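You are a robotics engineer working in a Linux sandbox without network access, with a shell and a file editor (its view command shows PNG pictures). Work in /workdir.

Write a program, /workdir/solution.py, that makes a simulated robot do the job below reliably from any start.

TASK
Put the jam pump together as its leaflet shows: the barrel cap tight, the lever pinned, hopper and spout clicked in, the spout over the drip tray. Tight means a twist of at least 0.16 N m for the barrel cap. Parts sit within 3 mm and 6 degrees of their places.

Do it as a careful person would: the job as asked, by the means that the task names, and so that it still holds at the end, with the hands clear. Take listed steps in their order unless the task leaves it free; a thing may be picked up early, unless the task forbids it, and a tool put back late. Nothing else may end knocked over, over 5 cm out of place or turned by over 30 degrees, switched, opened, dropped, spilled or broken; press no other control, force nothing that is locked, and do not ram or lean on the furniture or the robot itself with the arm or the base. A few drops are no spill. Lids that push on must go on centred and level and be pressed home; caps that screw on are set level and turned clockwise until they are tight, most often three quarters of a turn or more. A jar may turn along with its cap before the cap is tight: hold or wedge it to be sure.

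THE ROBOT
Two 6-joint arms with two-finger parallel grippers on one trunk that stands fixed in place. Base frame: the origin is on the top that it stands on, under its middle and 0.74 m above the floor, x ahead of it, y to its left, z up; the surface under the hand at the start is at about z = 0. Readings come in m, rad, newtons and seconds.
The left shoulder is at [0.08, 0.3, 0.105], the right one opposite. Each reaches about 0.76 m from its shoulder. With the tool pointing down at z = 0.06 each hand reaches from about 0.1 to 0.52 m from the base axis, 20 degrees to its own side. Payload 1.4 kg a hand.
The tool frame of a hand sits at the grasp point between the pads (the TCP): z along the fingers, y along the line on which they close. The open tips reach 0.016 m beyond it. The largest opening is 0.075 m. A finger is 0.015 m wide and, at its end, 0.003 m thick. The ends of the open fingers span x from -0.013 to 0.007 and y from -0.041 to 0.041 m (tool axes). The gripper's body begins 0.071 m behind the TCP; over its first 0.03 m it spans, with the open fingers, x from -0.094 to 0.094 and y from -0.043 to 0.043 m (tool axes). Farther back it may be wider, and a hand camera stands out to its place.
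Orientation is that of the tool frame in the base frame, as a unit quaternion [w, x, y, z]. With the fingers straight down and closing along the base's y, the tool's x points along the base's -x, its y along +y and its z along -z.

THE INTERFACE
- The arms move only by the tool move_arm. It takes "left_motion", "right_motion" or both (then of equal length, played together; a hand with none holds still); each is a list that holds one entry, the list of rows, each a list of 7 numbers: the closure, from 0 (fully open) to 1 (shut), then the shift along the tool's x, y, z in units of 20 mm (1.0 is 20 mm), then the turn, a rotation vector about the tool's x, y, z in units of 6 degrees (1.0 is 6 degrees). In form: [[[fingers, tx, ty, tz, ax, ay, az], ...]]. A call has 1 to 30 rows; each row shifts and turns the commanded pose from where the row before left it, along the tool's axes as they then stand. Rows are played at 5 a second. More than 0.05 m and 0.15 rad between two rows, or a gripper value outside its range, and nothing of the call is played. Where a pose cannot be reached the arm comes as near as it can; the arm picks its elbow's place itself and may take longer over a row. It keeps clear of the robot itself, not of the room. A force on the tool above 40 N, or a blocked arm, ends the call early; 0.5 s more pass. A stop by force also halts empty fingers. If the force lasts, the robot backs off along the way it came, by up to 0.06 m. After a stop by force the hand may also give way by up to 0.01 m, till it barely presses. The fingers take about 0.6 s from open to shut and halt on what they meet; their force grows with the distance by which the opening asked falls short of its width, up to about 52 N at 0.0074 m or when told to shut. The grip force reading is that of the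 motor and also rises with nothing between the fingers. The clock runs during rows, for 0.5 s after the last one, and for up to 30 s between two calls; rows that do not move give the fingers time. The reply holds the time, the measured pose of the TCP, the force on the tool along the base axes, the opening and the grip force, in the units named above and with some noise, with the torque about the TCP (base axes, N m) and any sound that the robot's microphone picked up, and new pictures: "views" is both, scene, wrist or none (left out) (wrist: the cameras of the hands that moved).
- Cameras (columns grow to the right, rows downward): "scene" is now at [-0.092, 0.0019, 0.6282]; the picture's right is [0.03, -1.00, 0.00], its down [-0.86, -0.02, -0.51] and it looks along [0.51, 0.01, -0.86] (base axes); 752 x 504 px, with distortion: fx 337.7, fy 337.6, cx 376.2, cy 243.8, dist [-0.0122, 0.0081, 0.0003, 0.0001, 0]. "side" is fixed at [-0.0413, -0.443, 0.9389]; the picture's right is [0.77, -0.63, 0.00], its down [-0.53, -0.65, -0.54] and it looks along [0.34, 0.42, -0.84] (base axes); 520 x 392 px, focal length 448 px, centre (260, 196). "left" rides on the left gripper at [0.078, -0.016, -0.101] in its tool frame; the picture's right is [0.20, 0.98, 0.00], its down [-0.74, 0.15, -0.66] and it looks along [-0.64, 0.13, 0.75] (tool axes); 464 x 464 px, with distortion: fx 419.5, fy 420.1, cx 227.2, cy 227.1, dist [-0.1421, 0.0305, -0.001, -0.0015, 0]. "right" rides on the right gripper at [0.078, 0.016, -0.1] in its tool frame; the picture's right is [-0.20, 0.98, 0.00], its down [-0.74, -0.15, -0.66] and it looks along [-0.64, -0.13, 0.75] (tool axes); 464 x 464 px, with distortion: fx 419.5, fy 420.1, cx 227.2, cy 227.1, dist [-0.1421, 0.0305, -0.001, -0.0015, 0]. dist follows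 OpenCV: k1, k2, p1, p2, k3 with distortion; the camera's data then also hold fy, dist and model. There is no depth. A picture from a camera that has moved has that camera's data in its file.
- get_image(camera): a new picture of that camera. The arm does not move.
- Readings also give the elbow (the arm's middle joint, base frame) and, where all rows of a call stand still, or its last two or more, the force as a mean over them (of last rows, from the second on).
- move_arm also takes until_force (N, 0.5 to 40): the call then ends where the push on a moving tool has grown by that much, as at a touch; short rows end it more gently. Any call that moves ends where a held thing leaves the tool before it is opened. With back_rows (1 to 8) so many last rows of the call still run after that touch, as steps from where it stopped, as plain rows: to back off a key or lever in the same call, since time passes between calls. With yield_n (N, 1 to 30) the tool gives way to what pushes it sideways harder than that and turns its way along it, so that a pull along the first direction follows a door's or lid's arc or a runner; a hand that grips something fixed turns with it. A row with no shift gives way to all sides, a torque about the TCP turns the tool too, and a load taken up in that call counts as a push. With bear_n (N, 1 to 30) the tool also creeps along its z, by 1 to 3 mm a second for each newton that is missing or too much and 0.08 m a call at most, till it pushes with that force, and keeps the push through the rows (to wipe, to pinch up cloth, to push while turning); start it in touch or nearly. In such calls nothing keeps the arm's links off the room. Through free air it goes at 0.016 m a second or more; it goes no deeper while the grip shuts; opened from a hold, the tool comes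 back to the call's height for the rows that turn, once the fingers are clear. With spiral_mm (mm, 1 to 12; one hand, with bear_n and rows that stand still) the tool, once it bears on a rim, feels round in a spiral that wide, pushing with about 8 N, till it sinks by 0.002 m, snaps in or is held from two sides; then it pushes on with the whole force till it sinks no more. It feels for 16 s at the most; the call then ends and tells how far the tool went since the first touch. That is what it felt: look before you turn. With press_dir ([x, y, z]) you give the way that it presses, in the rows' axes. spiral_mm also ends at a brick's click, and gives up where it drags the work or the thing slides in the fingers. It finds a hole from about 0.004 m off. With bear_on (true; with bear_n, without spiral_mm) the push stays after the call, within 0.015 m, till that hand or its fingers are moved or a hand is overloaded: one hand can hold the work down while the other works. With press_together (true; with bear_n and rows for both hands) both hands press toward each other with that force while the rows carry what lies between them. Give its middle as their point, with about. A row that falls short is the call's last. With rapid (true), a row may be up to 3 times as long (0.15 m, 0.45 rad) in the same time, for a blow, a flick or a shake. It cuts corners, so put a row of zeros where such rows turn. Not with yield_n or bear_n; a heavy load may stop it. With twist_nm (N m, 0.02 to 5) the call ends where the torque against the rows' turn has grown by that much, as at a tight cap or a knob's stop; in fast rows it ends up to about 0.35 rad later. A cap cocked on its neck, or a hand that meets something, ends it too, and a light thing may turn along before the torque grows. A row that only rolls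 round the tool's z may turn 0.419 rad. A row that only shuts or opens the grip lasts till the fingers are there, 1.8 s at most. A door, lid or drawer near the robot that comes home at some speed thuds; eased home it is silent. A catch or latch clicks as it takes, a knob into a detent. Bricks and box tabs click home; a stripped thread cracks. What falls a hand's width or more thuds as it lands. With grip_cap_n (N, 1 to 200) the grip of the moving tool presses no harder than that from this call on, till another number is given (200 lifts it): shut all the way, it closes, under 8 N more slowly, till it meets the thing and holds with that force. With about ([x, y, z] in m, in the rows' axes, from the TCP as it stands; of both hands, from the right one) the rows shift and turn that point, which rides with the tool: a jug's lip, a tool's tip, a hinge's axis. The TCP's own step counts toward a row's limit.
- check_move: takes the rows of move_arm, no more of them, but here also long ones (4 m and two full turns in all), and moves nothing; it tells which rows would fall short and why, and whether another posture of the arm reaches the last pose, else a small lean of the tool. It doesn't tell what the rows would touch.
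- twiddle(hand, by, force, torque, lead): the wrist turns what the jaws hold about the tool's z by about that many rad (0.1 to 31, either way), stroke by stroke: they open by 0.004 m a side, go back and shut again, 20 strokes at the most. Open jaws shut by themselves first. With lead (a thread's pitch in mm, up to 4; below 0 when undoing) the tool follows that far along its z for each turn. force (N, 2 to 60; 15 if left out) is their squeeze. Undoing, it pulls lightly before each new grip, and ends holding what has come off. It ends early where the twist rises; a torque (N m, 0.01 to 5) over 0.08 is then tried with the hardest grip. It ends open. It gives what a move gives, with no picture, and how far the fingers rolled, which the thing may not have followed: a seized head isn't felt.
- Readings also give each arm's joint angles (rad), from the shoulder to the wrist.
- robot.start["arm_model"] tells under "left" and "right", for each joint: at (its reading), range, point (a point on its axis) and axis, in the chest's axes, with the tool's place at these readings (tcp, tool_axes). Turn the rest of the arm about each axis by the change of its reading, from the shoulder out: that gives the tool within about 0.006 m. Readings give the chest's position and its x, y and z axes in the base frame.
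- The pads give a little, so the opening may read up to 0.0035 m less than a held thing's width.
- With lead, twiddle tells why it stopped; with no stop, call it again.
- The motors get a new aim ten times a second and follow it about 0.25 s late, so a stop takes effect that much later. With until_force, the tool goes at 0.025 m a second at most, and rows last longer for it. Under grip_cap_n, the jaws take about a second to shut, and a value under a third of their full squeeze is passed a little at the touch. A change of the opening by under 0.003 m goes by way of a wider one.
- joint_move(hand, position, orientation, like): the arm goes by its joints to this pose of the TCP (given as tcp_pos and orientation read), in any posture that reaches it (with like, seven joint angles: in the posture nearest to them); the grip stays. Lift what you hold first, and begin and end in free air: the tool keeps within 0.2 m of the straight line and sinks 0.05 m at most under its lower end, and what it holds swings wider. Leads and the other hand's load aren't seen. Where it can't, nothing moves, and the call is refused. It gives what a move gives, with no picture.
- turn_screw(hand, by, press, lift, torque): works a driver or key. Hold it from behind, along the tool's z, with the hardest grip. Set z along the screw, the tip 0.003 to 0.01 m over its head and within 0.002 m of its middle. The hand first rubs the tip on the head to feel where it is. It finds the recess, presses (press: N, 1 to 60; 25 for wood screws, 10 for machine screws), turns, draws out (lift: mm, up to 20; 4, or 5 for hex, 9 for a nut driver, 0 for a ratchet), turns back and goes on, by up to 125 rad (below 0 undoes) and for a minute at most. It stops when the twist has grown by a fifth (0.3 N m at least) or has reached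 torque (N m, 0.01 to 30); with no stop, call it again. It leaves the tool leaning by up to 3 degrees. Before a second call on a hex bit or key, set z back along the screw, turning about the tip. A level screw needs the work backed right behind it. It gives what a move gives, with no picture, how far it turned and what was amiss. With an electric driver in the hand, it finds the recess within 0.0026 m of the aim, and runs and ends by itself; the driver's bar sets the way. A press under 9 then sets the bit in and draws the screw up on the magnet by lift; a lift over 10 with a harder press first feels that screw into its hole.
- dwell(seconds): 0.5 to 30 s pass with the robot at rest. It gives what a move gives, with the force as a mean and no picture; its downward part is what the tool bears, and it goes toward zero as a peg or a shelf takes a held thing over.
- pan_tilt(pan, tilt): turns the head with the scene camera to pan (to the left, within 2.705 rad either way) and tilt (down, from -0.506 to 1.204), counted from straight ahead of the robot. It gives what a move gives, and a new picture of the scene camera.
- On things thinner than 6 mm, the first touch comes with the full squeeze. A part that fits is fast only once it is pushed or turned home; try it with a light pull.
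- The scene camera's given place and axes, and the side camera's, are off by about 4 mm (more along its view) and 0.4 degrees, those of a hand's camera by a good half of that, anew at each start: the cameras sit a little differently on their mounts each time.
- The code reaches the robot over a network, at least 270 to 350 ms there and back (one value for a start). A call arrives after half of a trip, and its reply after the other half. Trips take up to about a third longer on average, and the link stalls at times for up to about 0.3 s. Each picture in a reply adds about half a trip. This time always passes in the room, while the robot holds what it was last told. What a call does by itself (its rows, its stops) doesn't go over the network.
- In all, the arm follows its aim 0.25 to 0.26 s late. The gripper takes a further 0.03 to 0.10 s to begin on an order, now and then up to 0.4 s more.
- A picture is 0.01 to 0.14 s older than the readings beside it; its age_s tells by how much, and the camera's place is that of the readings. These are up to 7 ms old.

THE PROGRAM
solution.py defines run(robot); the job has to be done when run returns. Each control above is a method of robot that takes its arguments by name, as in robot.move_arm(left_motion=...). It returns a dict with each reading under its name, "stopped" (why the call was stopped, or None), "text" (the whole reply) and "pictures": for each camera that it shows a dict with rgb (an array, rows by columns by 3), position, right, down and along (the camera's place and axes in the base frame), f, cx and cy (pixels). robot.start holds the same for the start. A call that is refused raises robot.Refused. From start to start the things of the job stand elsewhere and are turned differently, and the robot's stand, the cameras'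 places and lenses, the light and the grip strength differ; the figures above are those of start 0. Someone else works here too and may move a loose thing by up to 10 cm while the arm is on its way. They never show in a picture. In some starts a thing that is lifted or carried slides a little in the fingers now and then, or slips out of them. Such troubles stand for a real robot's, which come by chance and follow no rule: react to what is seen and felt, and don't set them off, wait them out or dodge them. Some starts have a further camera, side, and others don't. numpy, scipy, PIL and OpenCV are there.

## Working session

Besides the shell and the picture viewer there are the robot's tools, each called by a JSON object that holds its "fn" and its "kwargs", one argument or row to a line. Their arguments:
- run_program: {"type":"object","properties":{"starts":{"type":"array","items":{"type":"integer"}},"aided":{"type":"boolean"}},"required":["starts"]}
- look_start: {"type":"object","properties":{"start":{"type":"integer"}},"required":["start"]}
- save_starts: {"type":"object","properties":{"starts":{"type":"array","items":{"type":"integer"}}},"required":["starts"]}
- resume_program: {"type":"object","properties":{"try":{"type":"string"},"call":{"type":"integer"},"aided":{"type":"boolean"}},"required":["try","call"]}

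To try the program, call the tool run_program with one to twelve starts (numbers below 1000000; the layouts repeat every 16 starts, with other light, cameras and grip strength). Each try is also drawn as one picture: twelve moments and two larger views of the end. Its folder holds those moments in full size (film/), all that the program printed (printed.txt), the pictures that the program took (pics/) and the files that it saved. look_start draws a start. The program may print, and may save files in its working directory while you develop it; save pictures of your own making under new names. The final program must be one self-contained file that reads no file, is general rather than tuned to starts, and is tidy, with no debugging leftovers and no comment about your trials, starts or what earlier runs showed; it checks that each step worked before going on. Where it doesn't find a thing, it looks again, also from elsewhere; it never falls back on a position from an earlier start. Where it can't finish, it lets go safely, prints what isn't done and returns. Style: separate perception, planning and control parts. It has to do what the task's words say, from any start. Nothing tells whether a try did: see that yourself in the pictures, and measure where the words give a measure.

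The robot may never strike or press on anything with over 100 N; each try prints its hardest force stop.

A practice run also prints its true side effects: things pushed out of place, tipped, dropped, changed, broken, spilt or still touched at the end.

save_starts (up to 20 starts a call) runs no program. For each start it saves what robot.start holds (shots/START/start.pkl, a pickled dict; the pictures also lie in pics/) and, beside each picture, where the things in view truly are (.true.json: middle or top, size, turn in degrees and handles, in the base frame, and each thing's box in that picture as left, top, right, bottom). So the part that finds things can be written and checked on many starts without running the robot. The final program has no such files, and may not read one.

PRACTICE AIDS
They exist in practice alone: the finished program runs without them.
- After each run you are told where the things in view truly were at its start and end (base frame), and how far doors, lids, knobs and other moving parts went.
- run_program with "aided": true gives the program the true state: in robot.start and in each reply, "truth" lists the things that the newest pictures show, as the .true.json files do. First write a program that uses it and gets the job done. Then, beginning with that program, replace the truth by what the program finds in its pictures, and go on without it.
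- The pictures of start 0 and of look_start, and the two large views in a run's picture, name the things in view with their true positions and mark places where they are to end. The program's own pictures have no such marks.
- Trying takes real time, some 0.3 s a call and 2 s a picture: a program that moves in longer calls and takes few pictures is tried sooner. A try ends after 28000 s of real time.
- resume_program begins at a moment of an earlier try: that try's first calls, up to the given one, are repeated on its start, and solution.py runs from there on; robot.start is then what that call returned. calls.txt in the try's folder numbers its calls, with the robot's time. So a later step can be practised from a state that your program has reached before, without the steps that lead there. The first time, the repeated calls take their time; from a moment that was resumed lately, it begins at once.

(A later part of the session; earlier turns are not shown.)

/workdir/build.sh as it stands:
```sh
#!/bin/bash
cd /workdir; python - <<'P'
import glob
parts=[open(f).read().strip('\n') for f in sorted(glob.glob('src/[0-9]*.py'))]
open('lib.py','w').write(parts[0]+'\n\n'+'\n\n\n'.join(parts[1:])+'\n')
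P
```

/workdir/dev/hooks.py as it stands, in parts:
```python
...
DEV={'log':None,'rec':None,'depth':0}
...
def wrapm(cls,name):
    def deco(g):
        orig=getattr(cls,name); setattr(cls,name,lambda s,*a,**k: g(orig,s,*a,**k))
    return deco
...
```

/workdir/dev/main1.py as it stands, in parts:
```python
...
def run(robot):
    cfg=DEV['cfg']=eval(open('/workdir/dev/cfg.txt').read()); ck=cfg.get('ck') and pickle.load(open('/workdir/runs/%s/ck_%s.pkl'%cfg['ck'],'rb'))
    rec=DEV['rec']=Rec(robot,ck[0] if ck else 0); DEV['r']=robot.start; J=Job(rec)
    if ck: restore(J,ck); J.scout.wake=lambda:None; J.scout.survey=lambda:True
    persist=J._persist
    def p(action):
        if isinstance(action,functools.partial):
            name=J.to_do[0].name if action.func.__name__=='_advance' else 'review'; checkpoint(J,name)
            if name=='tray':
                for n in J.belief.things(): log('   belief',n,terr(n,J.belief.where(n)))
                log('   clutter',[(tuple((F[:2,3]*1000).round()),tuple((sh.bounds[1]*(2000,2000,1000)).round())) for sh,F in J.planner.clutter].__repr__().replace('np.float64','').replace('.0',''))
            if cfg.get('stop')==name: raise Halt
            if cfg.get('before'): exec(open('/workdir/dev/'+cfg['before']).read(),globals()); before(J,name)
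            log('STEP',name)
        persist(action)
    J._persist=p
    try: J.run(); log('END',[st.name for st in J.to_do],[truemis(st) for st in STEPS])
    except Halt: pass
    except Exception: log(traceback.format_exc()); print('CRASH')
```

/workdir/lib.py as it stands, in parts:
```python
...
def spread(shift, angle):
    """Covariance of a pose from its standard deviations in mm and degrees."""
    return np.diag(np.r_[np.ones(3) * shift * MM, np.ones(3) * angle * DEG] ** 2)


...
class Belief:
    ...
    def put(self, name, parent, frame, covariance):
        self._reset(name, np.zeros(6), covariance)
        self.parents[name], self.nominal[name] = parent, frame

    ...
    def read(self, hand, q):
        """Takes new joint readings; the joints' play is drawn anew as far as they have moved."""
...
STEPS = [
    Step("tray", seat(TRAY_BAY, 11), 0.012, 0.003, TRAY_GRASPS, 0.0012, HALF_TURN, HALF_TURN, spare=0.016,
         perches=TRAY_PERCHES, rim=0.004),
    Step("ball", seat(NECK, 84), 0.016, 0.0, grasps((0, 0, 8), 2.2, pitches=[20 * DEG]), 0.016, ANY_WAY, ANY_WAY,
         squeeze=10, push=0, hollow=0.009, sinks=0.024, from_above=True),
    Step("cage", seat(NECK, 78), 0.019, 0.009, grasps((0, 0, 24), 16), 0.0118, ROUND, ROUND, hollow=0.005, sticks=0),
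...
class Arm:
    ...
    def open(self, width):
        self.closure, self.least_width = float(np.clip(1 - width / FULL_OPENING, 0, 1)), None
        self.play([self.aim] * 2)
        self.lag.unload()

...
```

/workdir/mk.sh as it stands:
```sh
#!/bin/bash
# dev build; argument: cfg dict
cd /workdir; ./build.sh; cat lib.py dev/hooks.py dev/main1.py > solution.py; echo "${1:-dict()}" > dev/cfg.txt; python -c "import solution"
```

```bash
cd /workdir && sed -n 296,375p src/60_job.py && cat src/50_arms.py
```

```text
        if move.step.name == "spout" and move.carries:
            goal = inv(self.belief.where("base")) @ move.rest
            self.insert(move.hand, dataclasses.replace(STEP["spout"], goal=goal, push=FEELING_FORCE))
            self.leave_on_pump(move.hand, STEP["spout"])
        else:
            self.lay_down(move.hand, move.step, move.rest)


# ======================================================================================
# Control, part 3: moving the cameras to find things and to check them
# ======================================================================================

HEAD_VIEWS = ((0.0, 0.95), (0.6, 1.1), (-0.6, 1.1))  # pan from the pump's bearing, and tilt
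FIRST_RISE = np.array([-0.03, 0.0, 0.15])


class Scout:
    """Aims the head and the hands' cameras."""

    def __init__(self, hands, finder):
        self.hands, self.finder, self.link, self.belief = hands, finder, hands.link, hands.belief
        self.arms, self.planner, self.tracker, self.lenses = hands.arms, hands.planner, hands.tracker, {}

    def _park(self):
        with self._wary():
            for hand in HANDS:
                self.hands.park(hand)

    def _open(self, hand):
        """Takes empty fingers out of their camera's view."""
        if self.arms[hand].width < FULL_OPENING - MM and not self.belief.held(hand):
            self.arms[hand].open(FULL_OPENING)

    def _head_picture(self, pan, tilt):
        picture = Picture(self.link.call("pan_tilt", pan=pan, tilt=tilt)["pictures"]["scene"], "scene camera")
        self.belief.nominal["head"] = picture.frame
        picture.blocked = arms_mask(picture, self.belief)
        return picture

    def _head_pictures(self):
        """Pictures across the table, the first of them round the pump."""
        x, y = self.belief.where("base")[:2, 3]
        return (self._head_picture(math.atan2(y, x + 0.09) + pan, tilt) for pan, tilt in HEAD_VIEWS)

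    def _look(self, hand, views):
        """A picture from the first of the views to which there is a way, or None."""
        self.hands.park(OTHER[hand])
        waypoints = next(filter(None, (self.hands.route(hand, q) for q in views[:3])), None)
        if waypoints is None:
            return None
        self.arms[hand].follow(waypoints)
        self._open(hand)
        picture = self.arms[hand].look()
        picture.blocked |= arms_mask(picture, self.belief)
        self.tracker.follow(picture, "base", least_points=80)
        self.tracker.follow_all(picture, ("base",))
        return picture

    def _camera(self, hand, q):
        return self.belief.arm(hand).tool(q) @ self.belief.local(hand + " camera")

    def _wary(self):
        return self.planner.wary_of(self.finder.missing, self.finder.upset)

    def wake(self):
        """Finds how the hands' cameras sit, and takes the hands up and out of the head's view."""
        for hand, arm in self.arms.items():
            self._open(hand)
            self.lenses[hand] = arm.look()
            self.tracker.follow_fingers(copy.copy(self.lenses[hand]), hand)
            arm.way_out = FIRST_RISE
            arm.withdraw()

    def survey(self):
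        """Finds the pump and the parts, gauges both arms on the pump, and notes what else is in the way."""
        self._park()
        pictures = (self._head_picture(pan, tilt) for tilt in (0.95, 0.7, 1.15) for pan in (0, 0.5, -0.5))
        if "base" not in self.belief.parents and not any(map(self.finder.find_base, pictures)):
            raise Trouble("the pump's base is nowhere to be seen")
        overviews = []
# ======================================================================================
# Control, part 1: moving the soft arms
# ======================================================================================

ROW_SHIFT, ROW_TURN, MOST_ROWS = 0.02, 6 * DEG, 30
READING_ZERO = np.array([0, 0, 0, 0, math.pi / 2, 0])
PLAY = np.array([0.17, 0.25, 0.35, 0.2, 0.2, 0.18]) * DEG


class Trouble(Exception):
    """A move did not go as planned; the step is begun again from a fresh look."""


def joints_of(reply, hand):
    """The joint readings, made finer by the reading of the tool's pose."""
    q = np.delete(reply[hand + "_joint angles"], 2) - READING_ZERO
    frames = link_frames(hand, q)
    axes = Rotation.from_quat(np.roll(reply[hand + "_orientation"], -1)).as_matrix()
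    miss = np.r_[reply[hand + "_tcp_pos"] - frames[6, :3, 3], rotvec(axes @ frames[6, :3, :3].T)]
    jacobian = arm_jacobian(hand, frames, frames[6, :3, 3])
    weighted = jacobian.T * np.repeat([15.0, 1.4], 3) ** 2
    return q + np.linalg.solve(weighted @ jacobian + np.eye(6), weighted @ miss)


def eased(count):
    """Shares of a way that start and end gently."""
    share = np.arange(1, count + 1) / count
    return share - 0.7 * np.sin(2 * math.pi * share) / (2 * math.pi)


class Lag:
    """Learns by how much each joint stays behind its aim: a sag, and a play that depends on the direction."""

    def __init__(self):
        self.mean = np.c_[np.zeros(6), PLAY]
        self.covariance = np.array([np.diag([0.1 * DEG, 0.3 * play]) ** 2 for play in PLAY])

    def lead(self, direction):
        return self.mean[:, 0] + self.mean[:, 1] * direction

    def unload(self):
        self.mean[:, 0], self.covariance[:, 0, 1], self.covariance[:, 1, 0] = 0, 0, 0
        self.covariance[:, 0, 0] = (0.08 * DEG) ** 2

    def unsettle(self, amount):
        self.covariance[:, 0, 0] += amount ** 2

    def learn(self, direction, behind):
        for joint in np.flatnonzero(direction):
            row = np.array([1.0, direction[joint]])
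            cross = self.covariance[joint] @ row
            gain = cross / (row @ cross + (0.06 * DEG) ** 2)
            self.mean[joint] += gain * np.clip(behind[joint] - row @ self.mean[joint], -DEG, DEG)
            self.covariance[joint] -= np.outer(gain, cross)
        self.mean[:, 1] = np.clip(self.mean[:, 1], 0.2 * PLAY, 2.5 * PLAY)
        self.covariance += np.diag([0.03 * DEG, 0.01 * DEG]) ** 2


class Arm:
    """One arm: keeps track of the commanded pose and turns joint aims into rows."""

    def __init__(self, link, hand):
        self.link, self.belief, self.hand = link, link.belief, hand
        self.aim, self.closure, self.lag = self.q.copy(), 0.0, Lag()
        self.least_width = None     # while it holds something: the opening under which that is gone
        self.way_out = None         # while it is in a tight place: the shift that frees it
        self.trail = []             # the last postures on its ways

    @property
    def q(self):
        return self.belief.joints[self.hand]

    @property
    def model(self):
        return self.belief.arm(self.hand)

    @property
    def tool(self):
        return self.belief.where(self.hand)

    @property
    def width(self):
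        return self.belief.openings[self.hand]

    @property
    def grips(self):
        return self.least_width is not None and self.width > self.least_width

    @property
    def twist(self):
        """The torque with which the hand turns something clockwise, seen from above."""
        return self.link.reply[self.hand + "_ft_torque"][2]

    def _steps(self, aims):
        poses = forward(self.hand, np.array([self.aim, *aims]))
        return np.array([log6(inv(a) @ b) for a, b in zip(poses, poses[1:])])

    def play(self, aims, **options):
        """Plays one row for each aim; returns why it stopped early, or None."""
        for first in range(0, len(aims), MOST_ROWS):
            part = aims[first:first + MOST_ROWS]
            steps = self._steps(part) / np.repeat([ROW_SHIFT, ROW_TURN], 3)
            rows = [[self.closure, *map(float, step)] for step in steps]
            reply = self.link.call("move_arm", **{self.hand + "_motion": [rows]}, **options)
            stop = reply["stopped"] or ("out of reach" in reply["text"] and "out of reach")
            self.aim = (self.q if stop else part[-1]).copy()
            if self.least_width is not None and (not self.grips or "left the tool" in reply["text"]):
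                self.least_width = None
                raise Trouble(f"the {self.belief.held(self.hand)} slipped out of the {self.hand} hand")
            if stop:
                return stop
        return None

    def move(self, aims):
        """Plays the aims, with further rows where they lie too far apart."""
        steps, fine = self._steps(aims), []
        for a, b, step in zip([self.aim, *aims], aims, steps):
            count = 1 + int(max(np.linalg.norm(step[:3]) / 0.045, np.linalg.norm(step[3:]) / 0.135))
            fine += list(np.linspace(a, b, count + 1)[1:])
        stop = self.play(fine)
        if stop:
            raise Trouble(f"the {self.hand} arm was stopped: {stop}")

    def follow(self, waypoints):
        for goal in waypoints:
            self.trail = self.trail[-11:] + [self.q.copy()]
            steps = self._steps(np.linspace(self.aim, goal, 11)[1:])
            size = np.maximum(np.linalg.norm(steps[:, :3], axis=1) / 0.026, np.linalg.norm(steps[:, 3:], axis=1) / 0.08)
            start, end = self.aim, goal + self.lag.lead(0)
            self.move([start + share * (end - start) for share in eased(int(size.sum()) + 2)])
        self.lag.unsettle(0.08 * DEG)

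    def anchor(self):
        """Names the aim outright, in free air; the sum of many rows drifts from it by millimetres."""
        tool = forward(self.hand, self.aim)
        with contextlib.suppress(Trouble):
            self.link.call("joint_move", hand=self.hand, position=tool[:3, 3].tolist(),
                           orientation=np.roll(Rotation.from_matrix(tool[:3, :3]).as_quat(), 1).tolist(),
                           like=np.insert(self.aim + READING_ZERO, 2, 0).tolist())

    def _leads(self, goals):
        """Aims that take the joints through these readings in spite of their play, and each joint's last direction."""
        reached, lead, direction, aims = self.q, self.aim - self.q, np.zeros(6), []
        lead = np.clip(lead, self.lag.lead(-1), self.lag.lead(1))
        for goal in goals:
            moves = np.abs(goal - reached) > 0.045 * DEG
            direction = np.where(moves, np.sign(goal - reached), direction)
            reached, lead = np.where(moves, goal, reached), np.where(moves, self.lag.lead(direction), lead)
            aims.append(reached + lead)
        return aims, direction

    def _joints(self, tools, load=0.0):
        q = self.model.joints(np.array(tools), load)
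        if joint_margin(q).min() < 0.01:
            raise Trouble(f"the {self.hand} arm does not reach")
        return q

    def glide(self, tool, step=0.008):
        """Moves the tool along a straight line to a true pose, in free air."""
        distance, angle = gap(self.tool, tool)
        shares = eased(1 + int(max(distance / step, angle / 0.04)))
        aims, direction = self._leads(self._joints([blend(self.tool, tool, share) for share in shares]))
        before = self.q
        self.move(aims + aims[-1:])
        self.lag.learn(direction * (np.abs(self.q - before) < 6 * DEG), self.aim - self.q)

    def withdraw(self):
        """Leaves a tight place by the way out, tipping the tool outward where the arm would not reach otherwise."""
        if self.way_out is None:
            return
        tool, way, self.way_out = self.tool, self.way_out, None
        across = unit(np.cross(tool[:3, 3] - arm_root(self.hand), EZ))
        for share, angle in itertools.product((1, 0.7, 0.4), np.r_[0:50:5, -5:-25:-5] * DEG):
            end = pose(tool[:3, 3] + share * way, rot(across * angle) @ tool[:3, :3])
            q = self.model.joints(np.array([blend(tool, end, part) for part in np.linspace(0.1, 1, 10)]))
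            if joint_margin(q).min() > 0.02:
                self.glide(end, 0.012)
                return

    def miss(self, tool, point, way):
        """How far a point of the tool frame is from where the pose puts it; along way that counts for little."""
        off = apply(self.tool, point) - apply(tool, point)
        return np.linalg.norm(off - 0.7 * (off @ way) * way)

    def settle(self, tool, point=np.zeros(3), way=np.zeros(3), tolerance=0.5 * MM):
        for tries in range(5):
            if self.miss(tool, point, way) < tolerance * (1 + 0.2 * tries) and gap(self.tool, tool)[1] < 0.01:
                return
            self.glide(tool)

    def _load(self, q, point, force, torque=np.zeros(3)):
        """The joint torques that make the tool push at a point of its frame, and twist."""
        frames = self.model.frames(q)
        return arm_jacobian(self.hand, frames, apply(frames[6], point)).T @ np.r_[force, torque]

    def sweep(self, tools, point, force, **options):
        """Takes the tool through true poses, one a row, pushing all the while; returns why it stopped, or None."""
        goals = self._joints(tools)
        loads = np.array([self._load(q, point, force) for q in goals])
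        aims, _ = self._leads(self._joints(tools, -loads))
        return self.play(list(aims + loads / STIFFNESS), **options)

    def bear(self, tool, point, force, torque=np.zeros(3)):
        """Aims at a pose while pushing with a force at a point of the tool frame; returns the pose that it gets to."""
        load = self._load(self.q, point, force, torque)
        goal = self._joints([tool], -load)[0]
        direction = np.sign(goal - self.q) * (np.abs(goal - self.q) > 0.045 * DEG)
        aim = goal + self.lag.lead(direction) + load / STIFFNESS
        count = 1 + int(np.abs(aim - self.aim).max() / 0.03)
        self.move(list(np.linspace(self.aim, aim, count + 1)[1:]))
        return self.model.tool(self.q, -load)

    def relax(self):
        """Takes the strain out of the arm where it stands."""
        for _ in range(3):
            rest = self.q + self.lag.lead(0)
            if (np.abs(self.aim - rest) < 1.3 * PLAY).all():
                return
            self.move(list(np.linspace(self.aim, rest, 2 + int(np.abs(self.aim - rest).max() / 0.03))[1:]))

    def open(self, width):
        self.closure, self.least_width = float(np.clip(1 - width / FULL_OPENING, 0, 1)), None
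        self.play([self.aim] * 2)
        self.lag.unload()

    def shut(self, force, width):
        """Closes the fingers; returns whether they hold something of about that width."""
        self.closure = 1.0
        self.play([self.aim] * 4, grip_cap_n=float(force))
        self.lag.unsettle(0.3 * DEG)
        if max(width - 0.0045, 0.0008) < self.width < width + 0.003:
            self.least_width = 0.45 * self.width
        return self.grips

    def look(self):
        """A picture from the hand's camera, taken at rest, with the fingers masked."""
        self.play([self.aim], views="wrist")
        picture = Picture(self.link.reply["pictures"][self.hand], self.hand + " camera")
        picture.blocked = gripper_mask(picture, self.belief.local(picture.camera), self.width)
        return picture


class Link:
    """Passes calls on to the robot, hands the readings to the belief and listens for catches."""

    def __init__(self, robot, belief):
        self.robot, self.belief, self.catch = robot, belief, None
        self._take(robot.start)
        self.arms = {hand: Arm(self, hand) for hand in HANDS}

    def _take(self, reply):
        self.reply = reply
        for sound in re.findall(r"snap|click|pop", " ".join(re.findall(r"heard:.*", reply["text"]))):
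            self.catch = "open" if sound == "pop" else "shut"
        for hand in HANDS:
            self.belief.read(hand, joints_of(reply, hand))
            self.belief.openings[hand] = reply[hand + "_width"]

    def call(self, control, **arguments):
        try:
            self._take(getattr(self.robot, control)(**arguments))
        except self.robot.Refused as refusal:
            raise Trouble(f"the robot refused a call: {refusal}") from refusal
        return self.reply
```

```bash
cd /workdir && grep -n "" runs/028_start159/calls.txt | sed -n '470,545p' | awk '{printf "%s %s %s; ", $1,$2,$4}' ; echo; ls runs/028_start159/pics/*.png | awk -F/ '{print $4}' | sed 's/.png//' | awk -F_ '$1>=490 && $1<=600 {printf "%s ", $0}'; echo; echo; sed -n '375,450p' runs/028_start156/calls.txt | awk '{printf "%s %s %s; ", $1,$2,$4}'; echo; ls runs/028_start156/pics/*.png | awk -F/ '{print $4}' | sed 's/.png//' | awk -F_ '$1>=400 && $1<=480 {printf "%s ", $0}'; head -3 runs/028_start156/calls.txt; cat runs/028_start156/pics/594_left.json
```

```text
470:470 941.8 move_arm; 471:471 943.9 move_arm; 472:472 946.7 move_arm; 473:473 948.0 move_arm; 474:474 949.4 pan_tilt; 475:475 955.3 move_arm; 476:476 956.7 pan_tilt; 477:477 959.1 pan_tilt; 478:478 963.3 pan_tilt; 479:479 972.4 move_arm; 480:480 973.5 move_arm; 481:481 975.2 move_arm; 482:482 976.2 move_arm; 483:483 986.8 move_arm; 484:484 988.3 move_arm; 485:485 994.3 move_arm; 486:486 995.4 move_arm; 487:487 1001.7 move_arm; 488:488 1008.0 move_arm; 489:489 1009.1 move_arm; 490:490 1014.1 move_arm; 491:491 1019.6 move_arm; 492:492 1020.7 move_arm; 493:493 1023.7 move_arm; 494:494 1029.8 move_arm; 495:495 1036.7 move_arm; 496:496 1038.1 move_arm; 497:497 1039.2 joint_move; 498:498 1040.2 move_arm; 499:499 1042.7 move_arm; 500:500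 1043.8 move_arm; 501:501 1045.9 move_arm; 502:502 1048.0 move_arm; 503:503 1049.5 move_arm; 504:504 1051.4 move_arm; 505:505 1053.3 pan_tilt; 506:506 1055.2 move_arm; 507:507 1062.3 move_arm; 508:508 1063.5 move_arm; 509:509 1064.9 pan_tilt; 510:510 1067.3 pan_tilt; 511:511 1071.8 pan_tilt; 512:512 1080.4 move_arm; 513:513 1081.6 move_arm; 514:514 1091.9 move_arm; 515:515 1098.8 move_arm; 516:516 1101.1 move_arm; 517:517 1102.8 move_arm; 518:518 1103.9 move_arm; 519:519 1113.6 move_arm; 520:520 1115.9 move_arm; 521:521 1120.3 move_arm; 522:522 1121.4 move_arm; 523:523 1126.8 move_arm; 524:524 1127.9 move_arm; 525:525 1134.3 move_arm; 526:526 1141.2 move_arm; 527:527 1143.4 move_arm; 528:528 1144.5 move_arm; 529:529 1148.4 move_arm; 530:530 1154.5 move_arm; 531:531 1155.7 joint_move; 532:532 1156.8 move_arm; 533:533 1159.2 move_arm; 534:534 1160.5 move_arm; 535:535 1161.6 move_arm; 536:536 1163.7 move_arm; 537:537 1165.0 move_arm; 538:538 1166.3 move_arm; 539:539 1167.6 move_arm; 540:540 1168.9 move_arm; 541:541 1171.0 move_arm; 542:542 1172.5 move_arm; 543:543 1174.4 move_arm; 544:544 1176.2 pan_tilt; 545:545 1178.9 move_arm; 
498_right 501_right 502_scene 508_right 510_right 514_right 519_scene 521_scene 522_scene 523_scene 527_right 531_right 534_right 538_right 544_left 546_left 551_scene 555_scene 556_scene 557_scene 559_right 564_left 568_right 570_right 575_left 579_left 582_left 591_scene 595_scene 596_scene 597_scene 599_right 

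375 740.4 move_arm; 376 746.5 move_arm; 377 747.6 joint_move; 378 748.6 move_arm; 379 751.0 move_arm; 380 752.2 move_arm; 381 753.4 move_arm; 382 754.7 move_arm; 383 755.9 move_arm; 384 756.9 move_arm; 385 758.8 move_arm; 386 760.0 move_arm; 387 761.0 move_arm; 388 762.8 move_arm; 389 763.8 move_arm; 390 764.9 move_arm; 391 765.9 move_arm; 392 767.0 move_arm; 393 768.2 move_arm; 394 769.2 move_arm; 395 770.3 move_arm; 396 771.3 move_arm; 397 772.4 move_arm; 398 773.6 move_arm; 399 774.6 move_arm; 400 776.0 move_arm; 401 777.0 move_arm; 402 778.1 move_arm; 403 779.1 move_arm; 404 780.1 move_arm; 405 781.4 move_arm; 406 782.7 move_arm; 407 783.7 move_arm; 408 785.1 move_arm; 409 786.4 move_arm; 410 787.6 move_arm; 411 788.8 move_arm; 412 790.9 move_arm; 413 791.9 move_arm; 414 793.7 pan_tilt; 415 795.8 move_arm; 416 800.2 move_arm; 417 805.2 move_arm; 418 806.2 joint_move; 419 807.3 move_arm; 420 809.5 move_arm; 421 810.5 move_arm; 422 812.5 move_arm; 423 814.9 move_arm; 424 816.8 move_arm; 425 817.8 move_arm; 426 820.9 move_arm; 427 821.9 joint_move; 428 822.9 move_arm; 429 825.5 move_arm; 430 826.8 move_arm; 431 828.0 move_arm; 432 829.2 move_arm; 433 830.5 move_arm; 434 831.5 move_arm; 435 833.3 move_arm; 436 834.6 move_arm; 437 835.6 move_arm; 438 837.4 move_arm; 439 838.6 move_arm; 440 839.8 move_arm; 441 841.1 move_arm; 442 842.1 move_arm; 443 843.1 move_arm; 444 844.2 move_arm; 445 845.2 move_arm; 446 846.3 move_arm; 447 847.3 move_arm; 448 848.3 move_arm; 449 849.4 move_arm; 450 850.4 move_arm; 
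403_right 404_scene 409_left 411_left 417_left 420_left 427_left 430_left 442_left 457_left 458_scene 463_right 465_right 469_right 472_right 478_right 1 0.9 s move_arm
2 4.8 s move_arm
3 5.8 s move_arm
{"position": [0.2376, 0.3904, 0.1917], "right": [-0.9189, 0.3745, 0.1247], "down": [0.392, 0.8291, 0.3986], "along": [0.0459, 0.4152, -0.9086], "f": 419.5, "cx": 227.2, "cy": 227.1, "fy": 420.1, "dist": [-0.1421, 0.0305, -0.001, -0.0015, 0], "model": "radial", "age_s": 0.051}
```

```bash
cd /workdir && grep pan_tilt runs/028_start156/calls.txt | awk '$1>440{printf "%s(%s) ", $1,$2}'; echo
cat >> dev/hooks.py <<'E'
@wrapm(Finder,'find_base')
def _(o,s,p):
    r=o(s,p); late=DEV.get('cfg',{}).get('late')
    if r and late:
        for st in STEPS[:[x.name for x in STEPS].index(late[0])]: s.belief.put(st.name,'base',st.home,spread(1.2,1.5))
        s.upset[late[0]]=[np.array(late[1])]
    return r
E
./py - <<'E'
s=open('dev/main1.py').read()
s=s.replace("    persist=J._persist\n","    if cfg.get('late'): J.to_do=STEPS[[x.name for x in STEPS].index(cfg['late'][0]):]\n    persist=J._persist\n")
s=s.replace("if name=='tray':","if name=='tray' or cfg.get('late'):")
open('dev/main1.py','w').write(s)
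E
./mk.sh "dict(late=('spout',(0.27,-0.29)), stop='hopper', most=190)"
```

```text
472(895.0) 478(912.5) 480(919.1) 481(922.8) 482(925.5) 494(968.4) 496(976.0) 497(979.7) 498(982.4) 508(1011.9) 510(1019.0) 511(1022.7) 512(1025.4) 525(1072.0) 527(1078.5) 528(1082.4) 529(1085.1) 539(1118.3) 541(1126.5) 542(1130.5) 543(1133.2) 555(1176.5) 557(1183.1) 558(1187.0) 559(1189.7) 570(1226.8) 572(1233.2) 573(1237.3) 574(1240.0) 584(1275.2) 587(1284.9) 588(1288.9) 589(1291.6) 
```

{"fn": "resume_program", "kwargs": {
  "try": "028_start159",
  "call": 478,
  "aided": true
}}

```text
start 159: the program ran to its end; ended at 2219 s after 393 calls; force stops 1, the hardest at 40 N; side effects: none; picture: runs/029_start159/film.png
truly, at the start (base frame, m): jam pump base middle [0.376, -0.38, 0.083], turned -86.0 degrees; drip tray middle [0.347, -0.566, 0.009], turned -80.0 degrees; valve ball middle [0.176, -0.052, 0.008], turned 128.0 degrees; valve cage middle [0.408, -0.094, 0.015], turned 61.0 degrees; pump piston middle [0.133, -0.542, 0.04], turned -79.0 degrees; pump lever middle [0.471, -0.608, 0.009], turned 21.0 degrees; hinge pin middle [0.134, -0.454, 0.01], turned -87.0 degrees; hopper lid middle [0.299, -0.089, 0.017], turned -86.0 degrees; barrel cap middle [0.212, -0.7, 0.009], turned -83.0 degrees; filling spout middle [0.15, -0.22, 0.021], turned 109.0 degrees; jam hopper middle [0.4, -0.21, 0.052], turned -90.0 degrees; tin carrier middle [0.419, 0.37, 0.032], turned -90.0 degrees; locking bar middle [0.505, 0.37, 0.009], turned -90.0 degrees; frozen cocoa dough roll middle [0.245, 0.265, 0.024], turned 50.0 degrees; frozen cocoa dough roll middle [0.245, 0.335, 0.024], turned -20.0 degrees; sliding lid middle [0.364, 0.142, 0.014], turned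 -90.0 degrees
truly, at the end (base frame, m): jam pump base middle [0.376, -0.38, 0.083], turned -86.0 degrees; drip tray middle [0.312, -0.371, 0.02], turned -86.0 degrees; valve ball middle [0.426, -0.325, 0.068], turned 148.0 degrees; valve cage middle [0.426, -0.325, 0.093], turned 50.0 degrees; pump piston middle [0.384, -0.432, 0.1], turned -30.0 degrees; pump lever middle [0.388, -0.431, 0.149], turned -87.0 degrees; hinge pin middle [0.46, -0.436, 0.149], turned 8.0 degrees; hopper lid middle [0.299, -0.089, 0.017], turned -86.0 degrees; barrel cap middle [0.384, -0.432, 0.108], turned -34.0 degrees; filling spout middle [0.256, -0.264, 0.008], turned 48.0 degrees; jam hopper middle [0.4, -0.21, 0.052], turned -90.0 degrees; frozen cocoa dough roll middle [0.245, 0.265, 0.024], turned 50.0 degrees
Trying again: the spout is not where it was.
Trying again: the spout is not where it was.
Trying again: the spout is not where it was.
Trying again: the spout is not where it was.
Trying again: the spout is not where it was.
Trying again: the spout is not where it was.
Trying again: the spout is not where it was.
Trying again: the spout is not where it was.
Stopped, because the spout is not where it was. Not done: spout, hopper, lid.
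```

```bash
cd /workdir && grep -n "STEP\|MOVE\|TROUBLE\|STUDY\|sight spout\|misses spout\|fit . spout\|shut\|TEXT" runs/029_start159/log.txt | cut -d: -f2- | cut -c1-190 | head -120
```

```text
   9    sight spout 1.33 no  far err 5 tilt 0/90 yaw -105
  10    sight spout 1.25 no  far err 5 tilt 0/90 yaw -105
  11    sight spout 1.17 no  far err 5 tilt 0/90 yaw -104
  83    sight spout 0.82 no  close err 12 tilt 0/90 yaw -104
  87    sight spout 1.13 YES close err 9 tilt 86/90 yaw -92
  87      fit r spout OK  sup 0.68 n 192 sur 0.8 d [0.1 1.6 0.2] [ 2.2 -0.1  0.2] vs truth [ 0.3  0.1 -8.2]
  87 STEP spout
  88    misses spout False sup 0.74 n 175 sur 2.0
  88   MOVE spout 0.36 left ('-54/40', array([ 1.2, -9.3, -2.2])) False PINCH 1.1s
  94      fit l spout OK  sup 0.61 n 169 sur 0.6 d [-0.8  0.5  0.2] [0.  1.8 0.6] vs truth [ 0.7 -0.7 -8.1]
  96      fit l spout OK  sup 0.61 n 166 sur 1.6 d [-0.9 -0.5  1. ] [-0.7 -0.2  0.6] vs truth [ 0.8 -0.7 -8.3]
 100     shut w 20.9 F 30.1 False
 101 TROUBLE the spout is not where it was
 108    sight spout 1.22 no  far err 6 tilt 0/90 yaw -106
 109    sight spout 1.26 no  far err 5 tilt 0/90 yaw -106
 110    sight spout 1.24 no  far err 7 tilt 77/90 yaw -102
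 112    sight spout 1.13 YES close err 11 tilt 86/90 yaw -89
 112      fit r spout OK  sup 0.69 n 167 sur 1.1 d [-0.3  0.4  0.5] [-3.   1.  -1.4] vs truth [ -0.1  -1.2 -12.3]
 114      fit r spout OK  sup 0.71 n 186 sur 2.3 d [-0.4 -2.5 -0.2] [-0.3  0.8 14.9] vs truth [ 0.5 -1.2 -3.8]
 118      fit r spout OK  sup 0.77 n 199 sur 3.0 d [-0.6 -0.6 -2.1] [ 0.1  1.1 -1.4] vs truth [-0.3 -0.2 -2.9]
 123      fit l spout OK  sup 0.69 n 192 sur 1.6 d [0.6 0.1 0.7] [-0.4 -0.1  0.3] vs truth [-0.2 -0.4 -2.7]
 123   STUDY spout err 12 tilt 89/90 yaw -90 -> err 4 tilt 89/90 yaw -92
 123   MOVE spout 0.36 left ('-54/40', array([-0.8, -8.2, -2.8])) False PINCH 1.2s
 127      fit l spout OK  sup 0.70 n 182 sur 0.6 d [-0.5  0.2  0.4] [ 0.5 -0.8  0.8] vs truth [ 0.3 -0.  -2.3]
 131      fit l spout OK  sup 0.67 n 180 sur 2.0 d [-2.1 -0.4  0.9] [-0.5 -0.2  0.4] vs truth [-0.2 -0.1 -2.1]
 133     shut w 20.9 F 31.6 False
 134 TROUBLE the spout is not where it was
 140    sight spout 1.29 no  far err 5 tilt 0/90 yaw -106
 141    sight spout 1.27 no  far err 5 tilt 0/90 yaw -107
 142    sight spout 1.16 no  far err 6 tilt 0/90 yaw -105
 145    sight spout 0.87 no  close err 6 tilt 0/90 yaw -99
 147    sight spout 1.10 YES close err 10 tilt 77/90 yaw -93
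 147      fit r spout OK  sup 0.70 n 169 sur 1.2 d [-0.2  3.5  0. ] [ 0.8 -0.3 -0.2] vs truth [  0.1  -0.9 -10.2]
 149      fit r spout OK  sup 0.71 n 194 sur 3.2 d [ 1.3 -3.9  0.1] [-13.    0.6  20.5] vs truth [-1.5 -0.6 -2.2]
 152      fit r spout OK  sup 0.68 n 196 sur 2.3 d [-1.9 -0.8 -1.4] [-0.5  0.9 -1.1] vs truth [-0.8  0.7 -1.6]
 157      fit l spout OK  sup 0.69 n 189 sur 2.1 d [ 0.2 -1.1  0.1] [-0.4 -0.1 -0.3] vs truth [-0.8  0.9 -1. ]
 157   STUDY spout err 11 tilt 76/90 yaw -93 -> err 4 tilt 90/90 yaw -91
 157   MOVE spout 0.14 right ('-53/0', array([-1.4, -7.6,  4. ])) False PINCH 0.9s
 163      fit r spout OK  sup 0.71 n 174 sur 1.4 d [1.  0.8 1.5] [ 0.6 -0.6  1.8] vs truth [-1.  -0.3 -0.3]
 165      fit r spout OK  sup 0.78 n 159 sur 1.0 d [-0.1 -0.3  0.1] [-0.2 -0.1  0.5] vs truth [-0.7  0.3 -0.2]
 169     shut w 20.7 F 31.2 False
 170 TROUBLE the spout is not where it was
 176    sight spout 1.30 no  far err 5 tilt 0/90 yaw -105
 177    sight spout 1.30 no  far err 4 tilt 0/90 yaw -105
 178    sight spout 1.23 no  far err 4 tilt 0/90 yaw -105
 182    sight spout 1.08 YES close err 8 tilt 84/90 yaw -91
 182      fit r spout OK  sup 0.72 n 188 sur 1.1 d [0.2 3.2 0.1] [ 1.7 -0.5 -0. ] vs truth [ 0.3  0.4 -7.6]
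 185      fit r spout OK  sup 0.63 n 164 sur 1.4 d [ 0.4  3.4 -0.1] [-1.4  3.4  0.1] vs truth [ -0.4  -2.4 -10.8]
 188      fit r spout OK  sup 0.50 n 163 sur 1.6 d [-0.6 -0.9 -0.2] [-0.2 -0.3 -0.7] vs truth [ -0.3  -2.3 -11.3]
 192      fit r spout OK  sup 0.70 n 174 sur 4.8 d [-1.3 -2.9 -0. ] [-1.2  0.2  0.1] vs truth [ 0.1 -1.7 -9.6]
 192   STUDY spout err 8 tilt 82/90 yaw -91 -> err 10 tilt 85/90 yaw -94
 192   MOVE spout 0.14 right ('-54/0', array([ 1.3, -9.4,  4.9])) False PINCH 0.9s
 198      fit r spout OK  sup 0.67 n 167 sur 1.2 d [ 0.3 -0.3  0.8] [-3.3 -3.5  0. ] vs truth [  0.4  -0.6 -10.8]
 200      fit r spout OK  sup 0.68 n 163 sur 1.8 d [ 0.4 -1.1  0.1] [-0.5  0.2  0.3] vs truth [ -0.1  -0.6 -10.3]
 203     shut w 20.9 F 29.4 False
 204 TROUBLE the spout is not where it was
 209    sight spout 1.29 no  far err 5 tilt 0/90 yaw -106
 210    sight spout 1.27 no  far err 5 tilt 0/90 yaw -105
 211    sight spout 1.25 no  far err 5 tilt 0/90 yaw -104
 214    sight spout 0.80 no  close err 9 tilt 0/90 yaw -105
 220    sight spout 0.85 no  close err 15 tilt 0/90 yaw -98
 222    sight spout 1.06 YES close err 11 tilt 91/90 yaw -91
 222      fit r spout OK  sup 0.63 n 179 sur 1.4 d [-1.8  3.5 -0.8] [-1.   0.1 -0.6] vs truth [ -0.4   1.  -11.7]
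 225      fit r spout OK  sup 0.83 n 182 sur 3.3 d [ 1.5 -0.7  2.8] [ 2.4 -0.3 22.6] vs truth [-0.1 -2.5 -0.6]
 229      fit r spout OK  sup 0.66 n 205 sur 2.4 d [-1.1 -1.4 -2.2] [ 0.1  0.6 -0.9] vs truth [-0.5 -1.   1.1]
 233      fit l spout OK  sup 0.76 n 193 sur 3.3 d [ 0.9  1.6 -1. ] [-0.3  0.4  0.5] vs truth [-0.7 -0.7  1. ]
 233   STUDY spout err 12 tilt 92/90 yaw -91 -> err 3 tilt 90/90 yaw -92
 233   MOVE spout 0.06 right ('-52/10', array([-1.9, -7.9,  2.6])) False PINCH 1.5s
 239      fit r spout OK  sup 0.83 n 174 sur 0.7 d [0.7 0.6 0.8] [ 0.  -1.5  0.8] vs truth [-0.8 -0.6  1.1]
 241      fit r spout OK  sup 0.83 n 159 sur 1.5 d [-0.   0.4  0.5] [-0.2  0.2 -0.6] vs truth [-1.  -0.9  0.6]
 243     shut w 20.7 F 31.0 False
 244 TROUBLE the spout is not where it was
 249    sight spout 1.25 no  far err 6 tilt 0/90 yaw -106
 250    sight spout 1.34 no  far err 5 tilt 0/90 yaw -104
 251    sight spout 1.24 no  far err 5 tilt 0/90 yaw -105
 255    sight spout 0.91 YES close err 8 tilt 0/90 yaw -104
 255      fit r spout OK  sup 0.58 n 176 sur 4.2 d [ 1.  26.7 -2.1] [  0.    0.  -20.3] vs truth [ 20.2 -36.3   4.5]
 257      fit r spout BAD sup 0.45 n 198 sur 2.7 d [  5.8 -10.6  -1.8] [-12.1  -7.1  -4.9] vs truth [ 20.2 -36.3   4.5]
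 261      fit r spout BAD sup 0.44 n 180 sur 3.8 d [ 3.6 -1.  16.9] [  6.2 -16.8   6.7] vs truth [ 20.2 -36.3   4.5]
 265      fit l spout BAD sup 0.46 n 131 sur 4.3 d [-16.6   5.6 -16. ] [21.  16.1 -3.9] vs truth [ 20.2 -36.3   4.5]
 265   STUDY spout err 39 tilt 0/90 yaw -125 -> err 39 tilt 0/90 yaw -125
 265   MOVE spout 0.54 right ('7/-10', array([-1.1,  0. , 36. ])) (array([ 364.6, -363.7]), -86)  0.3s
 271      fit r spout OK  sup 0.69 n 118 sur 2.6 d [ -8.4   1.2 -10.5] [-0.5 23.1 -0.3] vs truth [ 18.7 -38.1   2.9]
 273      fit r spout OK  sup 0.47 n 159 sur 2.7 d [ 2.   1.1 -3. ] [ 0.2 -1.7 -0.2] vs truth [ 18.3 -38.8   0.6]
 275      fit r spout BAD sup 0.39 n 161 sur 1.1 d [-0.1 -0.3 -1.1] [-0.1  0.1  0.1] vs truth [ 18.3 -38.8   0.6]
 281    TEXT stops so far: 1, the hardest at 40 N | stopped in row 1 (right hand): the force on the tool passed its limit at 40 N (the readings are from after the stop); the
 281     shut w 0.0 F 0.0 False
 282    TEXT stops so far: 1, the hardest at 40 N
 282 TROUBLE the spout is not where it was
 283    TEXT stops so far: 1, the hardest at 40 N
 284    TEXT stops so far: 1, the hardest at 40 N
 285    TEXT stops so far: 1, the hardest at 40 N
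 286    TEXT stops so far: 1, the hardest at 40 N
 287    TEXT stops so far: 1, the hardest at 40 N
 288    TEXT stops so far: 1, the hardest at 40 N
 289    TEXT stops so far: 1, the hardest at 40 N
 289    sight spout 1.35 no  far err 4 tilt 90/90 yaw 87
 290    TEXT stops so far: 1, the hardest at 40 N
 290    sight spout 1.37 no  far err 5 tilt 95/90 yaw 86
 291    TEXT stops so far: 1, the hardest at 40 N
 291    sight spout 1.38 no  far err 3 tilt 91/90 yaw 87
 292    TEXT stops so far: 1, the hardest at 40 N
 293    TEXT stops so far: 1, the hardest at 40 N
 294    TEXT stops so far: 1, the hardest at 40 N
 294    sight spout 1.25 YES close err 6 tilt 90/90 yaw 92
 294      fit l spout OK  sup 0.69 n 192 sur 0.9 d [1.  2.  0.4] [ 0.8 -0.1  0.4] vs truth [-2.   0.4 -2. ]
 295    TEXT stops so far: 1, the hardest at 40 N
 296    TEXT stops so far: 1, the hardest at 40 N
 297    TEXT stops so far: 1, the hardest at 40 N
 298    TEXT stops so far: 1, the hardest at 40 N
 299    TEXT stops so far: 1, the hardest at 40 N
 299      fit r spout OK  sup 0.77 n 194 sur 0.5 d [-1.1  0.4  1.3] [ 0.6  0.9 -0. ] vs truth [-0.3 -0.2 -2.3]
 300    TEXT stops so far: 1, the hardest at 40 N
 301    TEXT stops so far: 1, the hardest at 40 N
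 302    TEXT stops so far: 1, the hardest at 40 N
 303    TEXT stops so far: 1, the hardest at 40 N
 303      fit r spout OK  sup 0.79 n 192 sur 3.5 d [-0.6 -1.1 -0.7] [ 0.6  1.3 -2.7] vs truth [-0.4 -0.2 -1.9]
 304    TEXT stops so far: 1, the hardest at 40 N
 305    TEXT stops so far: 1, the hardest at 40 N
 306    TEXT stops so far: 1, the hardest at 40 N
```

```bash
cd /workdir
grep -n "FINGER_SLICES" -A4 src/24_body.py | head -20; grep -n "def spout" -A16 src/22_parts.py; grep -n "TOPPLED" -B1 -A14 src/22_parts.py | head -50; cat dev/t_chain.py; ls runs/*start{76,92,108,124}/ck_spout.pkl; grep -n "cloud" -A8 src/20_shapes.py | head -40; cat dev/ed.py
```

```text
8:FINGER_SLICES = ((16, -7.5, 6.5, 2.1), (0, -19.5, 7.4, 4.3), (-14, -30, 8, 6.3), (-32, -43, 8.5, 13.5),
9-                 (-52, -60, 9, 21.5), (-62, -68, 9, 25))  # z, back and front x, and thickness at the front
10-
11-
12-def _chain(link, a, b, radius, count, spreads=0):
--
20:        for z, back, front, thick in FINGER_SLICES:
21-            depth = z - thick / 2 if z > 0 else z
22-            rows += _chain(6, (front - thick / 2, sign * thick / 2, depth), (back + thick / 4, sign * thick / 4, depth),
23-                           thick / 2, 3, sign / 2)
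24-        rows += _chain(6, (-10, sign * 22, -66), (-60, sign * 22, -66), 9, 3, sign / 2)
--
64:    z, *profile = np.transpose(FINGER_SLICES[::-1])
65-    for sign in (-1, 1):
66-        for high, low in zip(heights, heights[1:]):
67-            back, front, thick = (np.interp(low, z, column) for column in profile)
68-            s.box(back, front, *sorted(sign * (opening / 2 / MM + np.array([0, thick]))), low, high)
108:def spout_shape():
109-    """Its origin is under the stem; the tube points along -x."""
110-    s = Shape(1.5, "grey")
111-    s.drum(0, 0, 11.1, 13.5, 38.8, rims=[(9.65, 39.6), (11.1, 13.5)])
112-    s.drum(0, 0, 7.05, 0, 13.5, rims=[(7.05, 1.5)])
113-    root, bend, tip = (-11, 0, 30.5), (-35, 0, 31.2), (-59.7, 0, 35)
114-    s.rod(root, bend, 3.7)
115-    s.limb(bend, tip, 3.55, 2.75)
116-    s.cylinder(bend, tip, 2.75)
117-    s.circle(tip, 2.75, unit(np.subtract(tip, bend)))
118-    return s
119-
120-
121-def hopper_shape():
122-    s = Shape(2.0, "blue")
123-    s.drum(0, 0, 26.8, 0, 19.5, rims=[(26.8, 0), (26.8, 19.5), (23.1, 19.5)])
124-    s.opaque, s.colour = 1, None
171-
172:TOPPLED = {"cage": [(0, 116)], "piston": [(0, 97)], "cap": [(0, 180), (0, 90)], "lever": [(90, 0)],
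173-           "pin": [(90, 0)], "spout": [(90, -7.7), (-90, -7.7), (75, -7), (-75, -7)],
174-           "hopper": [(0, 71), (0, 180)]}
175:TOPPLED = {name: [lying(name, *angles) for angles in TOPPLED.get(name, ())] for name in SHAPES}
176-ROUND_AXIS = {"ball": EZ, "cage": EZ, "piston": EZ, "cap": EZ, "hopper": EZ, "lid": EZ}
"planner coverage for toppled parts: python -m dev.t_chain part[,part] count"
from dev.scans import *
import lib,time,collections
class U(pickle.Unpickler):
    def find_class(s,m,n): return getattr(lib,n) if m in('solution','__main__','sol') or m.startswith('solution') else super().find_class(m,n)
def job(run,name):
    ck=U(open(f'runs/{run}/ck_{name}.pkl','rb')).load(); J=Job.__new__(Job); J.belief=b=Belief(); vars(b).update(ck[1]); J.planner=Planner(b)
    b.joints={h:PARKED.copy() for h in HANDS}; J.pinching=None; J.grasp_failed=False; J.stalls=0
    for (lo,hi),F in ck[3]: sh=Shape(); sh.box(*np.c_[lo,hi].ravel()*1000); J.planner.clutter.append((sh,F))
    return J
def chain(J,name,most=8):
    b=J.belief; step=STEP[name]; out=[]
    for _ in range(most):
        m=J._next_move(step); n=m.step.name
        if m.rating<=0: return False,out
        out.append('%.2f%s%s%s'%(m.rating,m.hand[0],'' if n==name else '('+n+')','/meet' if m.meeting is not None else '/pinch' if not m.carries else '/rest' if m.rest is not None else ''))
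        if b.parents[n]!=m.hand:
            lying=b.where(n); sits=inv(m.grasp)
            if m.meeting is None: J.pinching=None if m.carries else m.hand
            b.put(n,m.hand,sits,spread(1,1)); b.openings[m.hand]=m.step.width
        if m.rest is not None:
            J.pinching=None
            b.put(n,'base',inv(b.where('base'))@m.rest,spread(1,1)) if m.rest[2,3]>.05 and n=='spout' else b.put(n,None,m.rest,spread(1,1))
        elif m.carries and m.meeting is None: return True,out
    return False,out
def landing(J,name,rest,rng):
    b=J.belief; room=J.planner.room('left',(name,'other arm','other hand')); a=b.where(name)[:2,3]; z=(b.where('base')@STEP[name].goal)[:2,3]
    while True:
        s=rng.uniform()**2; F=flat_pose(*(a+s*(z-a)+rng.normal(0,.02+.07*s,2)),rng.uniform(0,6.3))@rest
        if room.distance(apply(F,SHAPES[name].cloud)).min()>.001: return F
if __name__=='__main__':
  for name in sys.argv[1].split(','):
    R=[r.split('/')[1] for r in sorted(glob.glob(f'runs/02[0-2]_*/ck_{name}.pkl'))]
    rests=TOPPLED[name]+([pose()] if name!='spout' else [])
    for k,rest in enumerate(rests):
        rng=np.random.default_rng(k); res=[]; t=time.time()
        for i in range(int(sys.argv[2])):
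            run=R[i*7%len(R)]; J=job(run,name); F=landing(J,name,rest,rng); J.belief.put(name,None,F,spread(1,1)); B=inv(J.belief.where('base'))@F
            ok,out=chain(J,name); res.append((ok,len(out)))
            if (not ok and os.environ.get('V')) or os.environ.get('V')=='2': print('   ',i,run[-3:],'at',(F[:2,3]*1000).round(),'base',(B[:2,3]*1000).round(),'yaw',round(yaw_of(F)/DEG),ok,*out)
        print(name,'tilt %.0f'%(tilt_of(rest)/DEG),'ok %d/%d'%(sum(r[0] for r in res),len(res)),'stuck at first %d'%sum(r==(False,0) for r in res),'moves %.1f'%np.mean([r[1] for r in res if r[0]] or [0]),'%.0fs'%(time.time()-t),flush=True)
runs/020_start76/ck_spout.pkl
runs/021_start92/ck_spout.pkl
runs/022_start108/ck_spout.pkl
111:    def cloud(self):
112-        """Points on the surface, about a centimetre apart."""
113-        points = np.concatenate([self.edges_from(eye)[0] for eye in (EX, EY, EX + EY, EX - EY)])
114-        return points[np.unique(np.rint(points / 0.009), axis=0, return_index=True)[1]]
115-
116-    @functools.cached_property
117-    def bounds(self):
118-        _, axes, middles, halves = self._solids
119-        reach = halves @ np.abs(axes).transpose(0, 2, 1)
import glob
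def path(p): return p if p.startswith(('/','dev')) else glob.glob('/workdir/src/'+p+'*')[0]
def sub(p,a,b):
    p=path(p); s=open(p).read(); assert s.count(a)==1,(p,a,s.count(a)); open(p,'w').write(s.replace(a,b))
def between(p,a,b,new):
    p=path(p); s=open(p).read(); i=s.index(a); j=s.index(b,i) if b else len(s); open(p,'w').write(s[:i]+new+s[j:])ls: cannot access 'runs/*start124/ck_spout.pkl': No such file or directory
```

```bash
cd /workdir && grep -v "TEXT stops so far: 1, the hardest at 40 N$" runs/029_start159/log.txt | grep "STEP\|MOVE\|TROUBLE\|STUDY\|shut\|TEXT" | cut -c1-190 | tail -14; uptime
```

```text
 281     shut w 0.0 F 0.0 False
 282 TROUBLE the spout is not where it was
 307   STUDY spout err 5 tilt 89/90 yaw 92 -> err 4 tilt 88/90 yaw 90
 307   MOVE spout 0.51 left ('-43/40', array([ 1.4, -8.1, -2.5])) False PINCH 1.8s
 318     shut w 20.9 F 30.5 False
 319 TROUBLE the spout is not where it was
 342   STUDY spout err 6 tilt 92/90 yaw 92 -> err 3 tilt 88/90 yaw 91
 342   MOVE spout 0.47 left ('-42/40', array([ 1.3, -8.8, -3. ])) False PINCH 2.1s
 353     shut w 20.7 F 31.4 False
 354 TROUBLE the spout is not where it was
 378   STUDY spout err 4 tilt 90/90 yaw 91 -> err 4 tilt 89/90 yaw 91
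 378   MOVE spout 0.14 right ('-41/0', array([ 1.6, -7.3,  4.1])) False PINCH 2.1s
 389     shut w 20.7 F 31.0 False
 390 TROUBLE the spout is not where it was
 03:33:29 up 20:09,  0 users,  load average: 0.00, 0.05, 0.07
```

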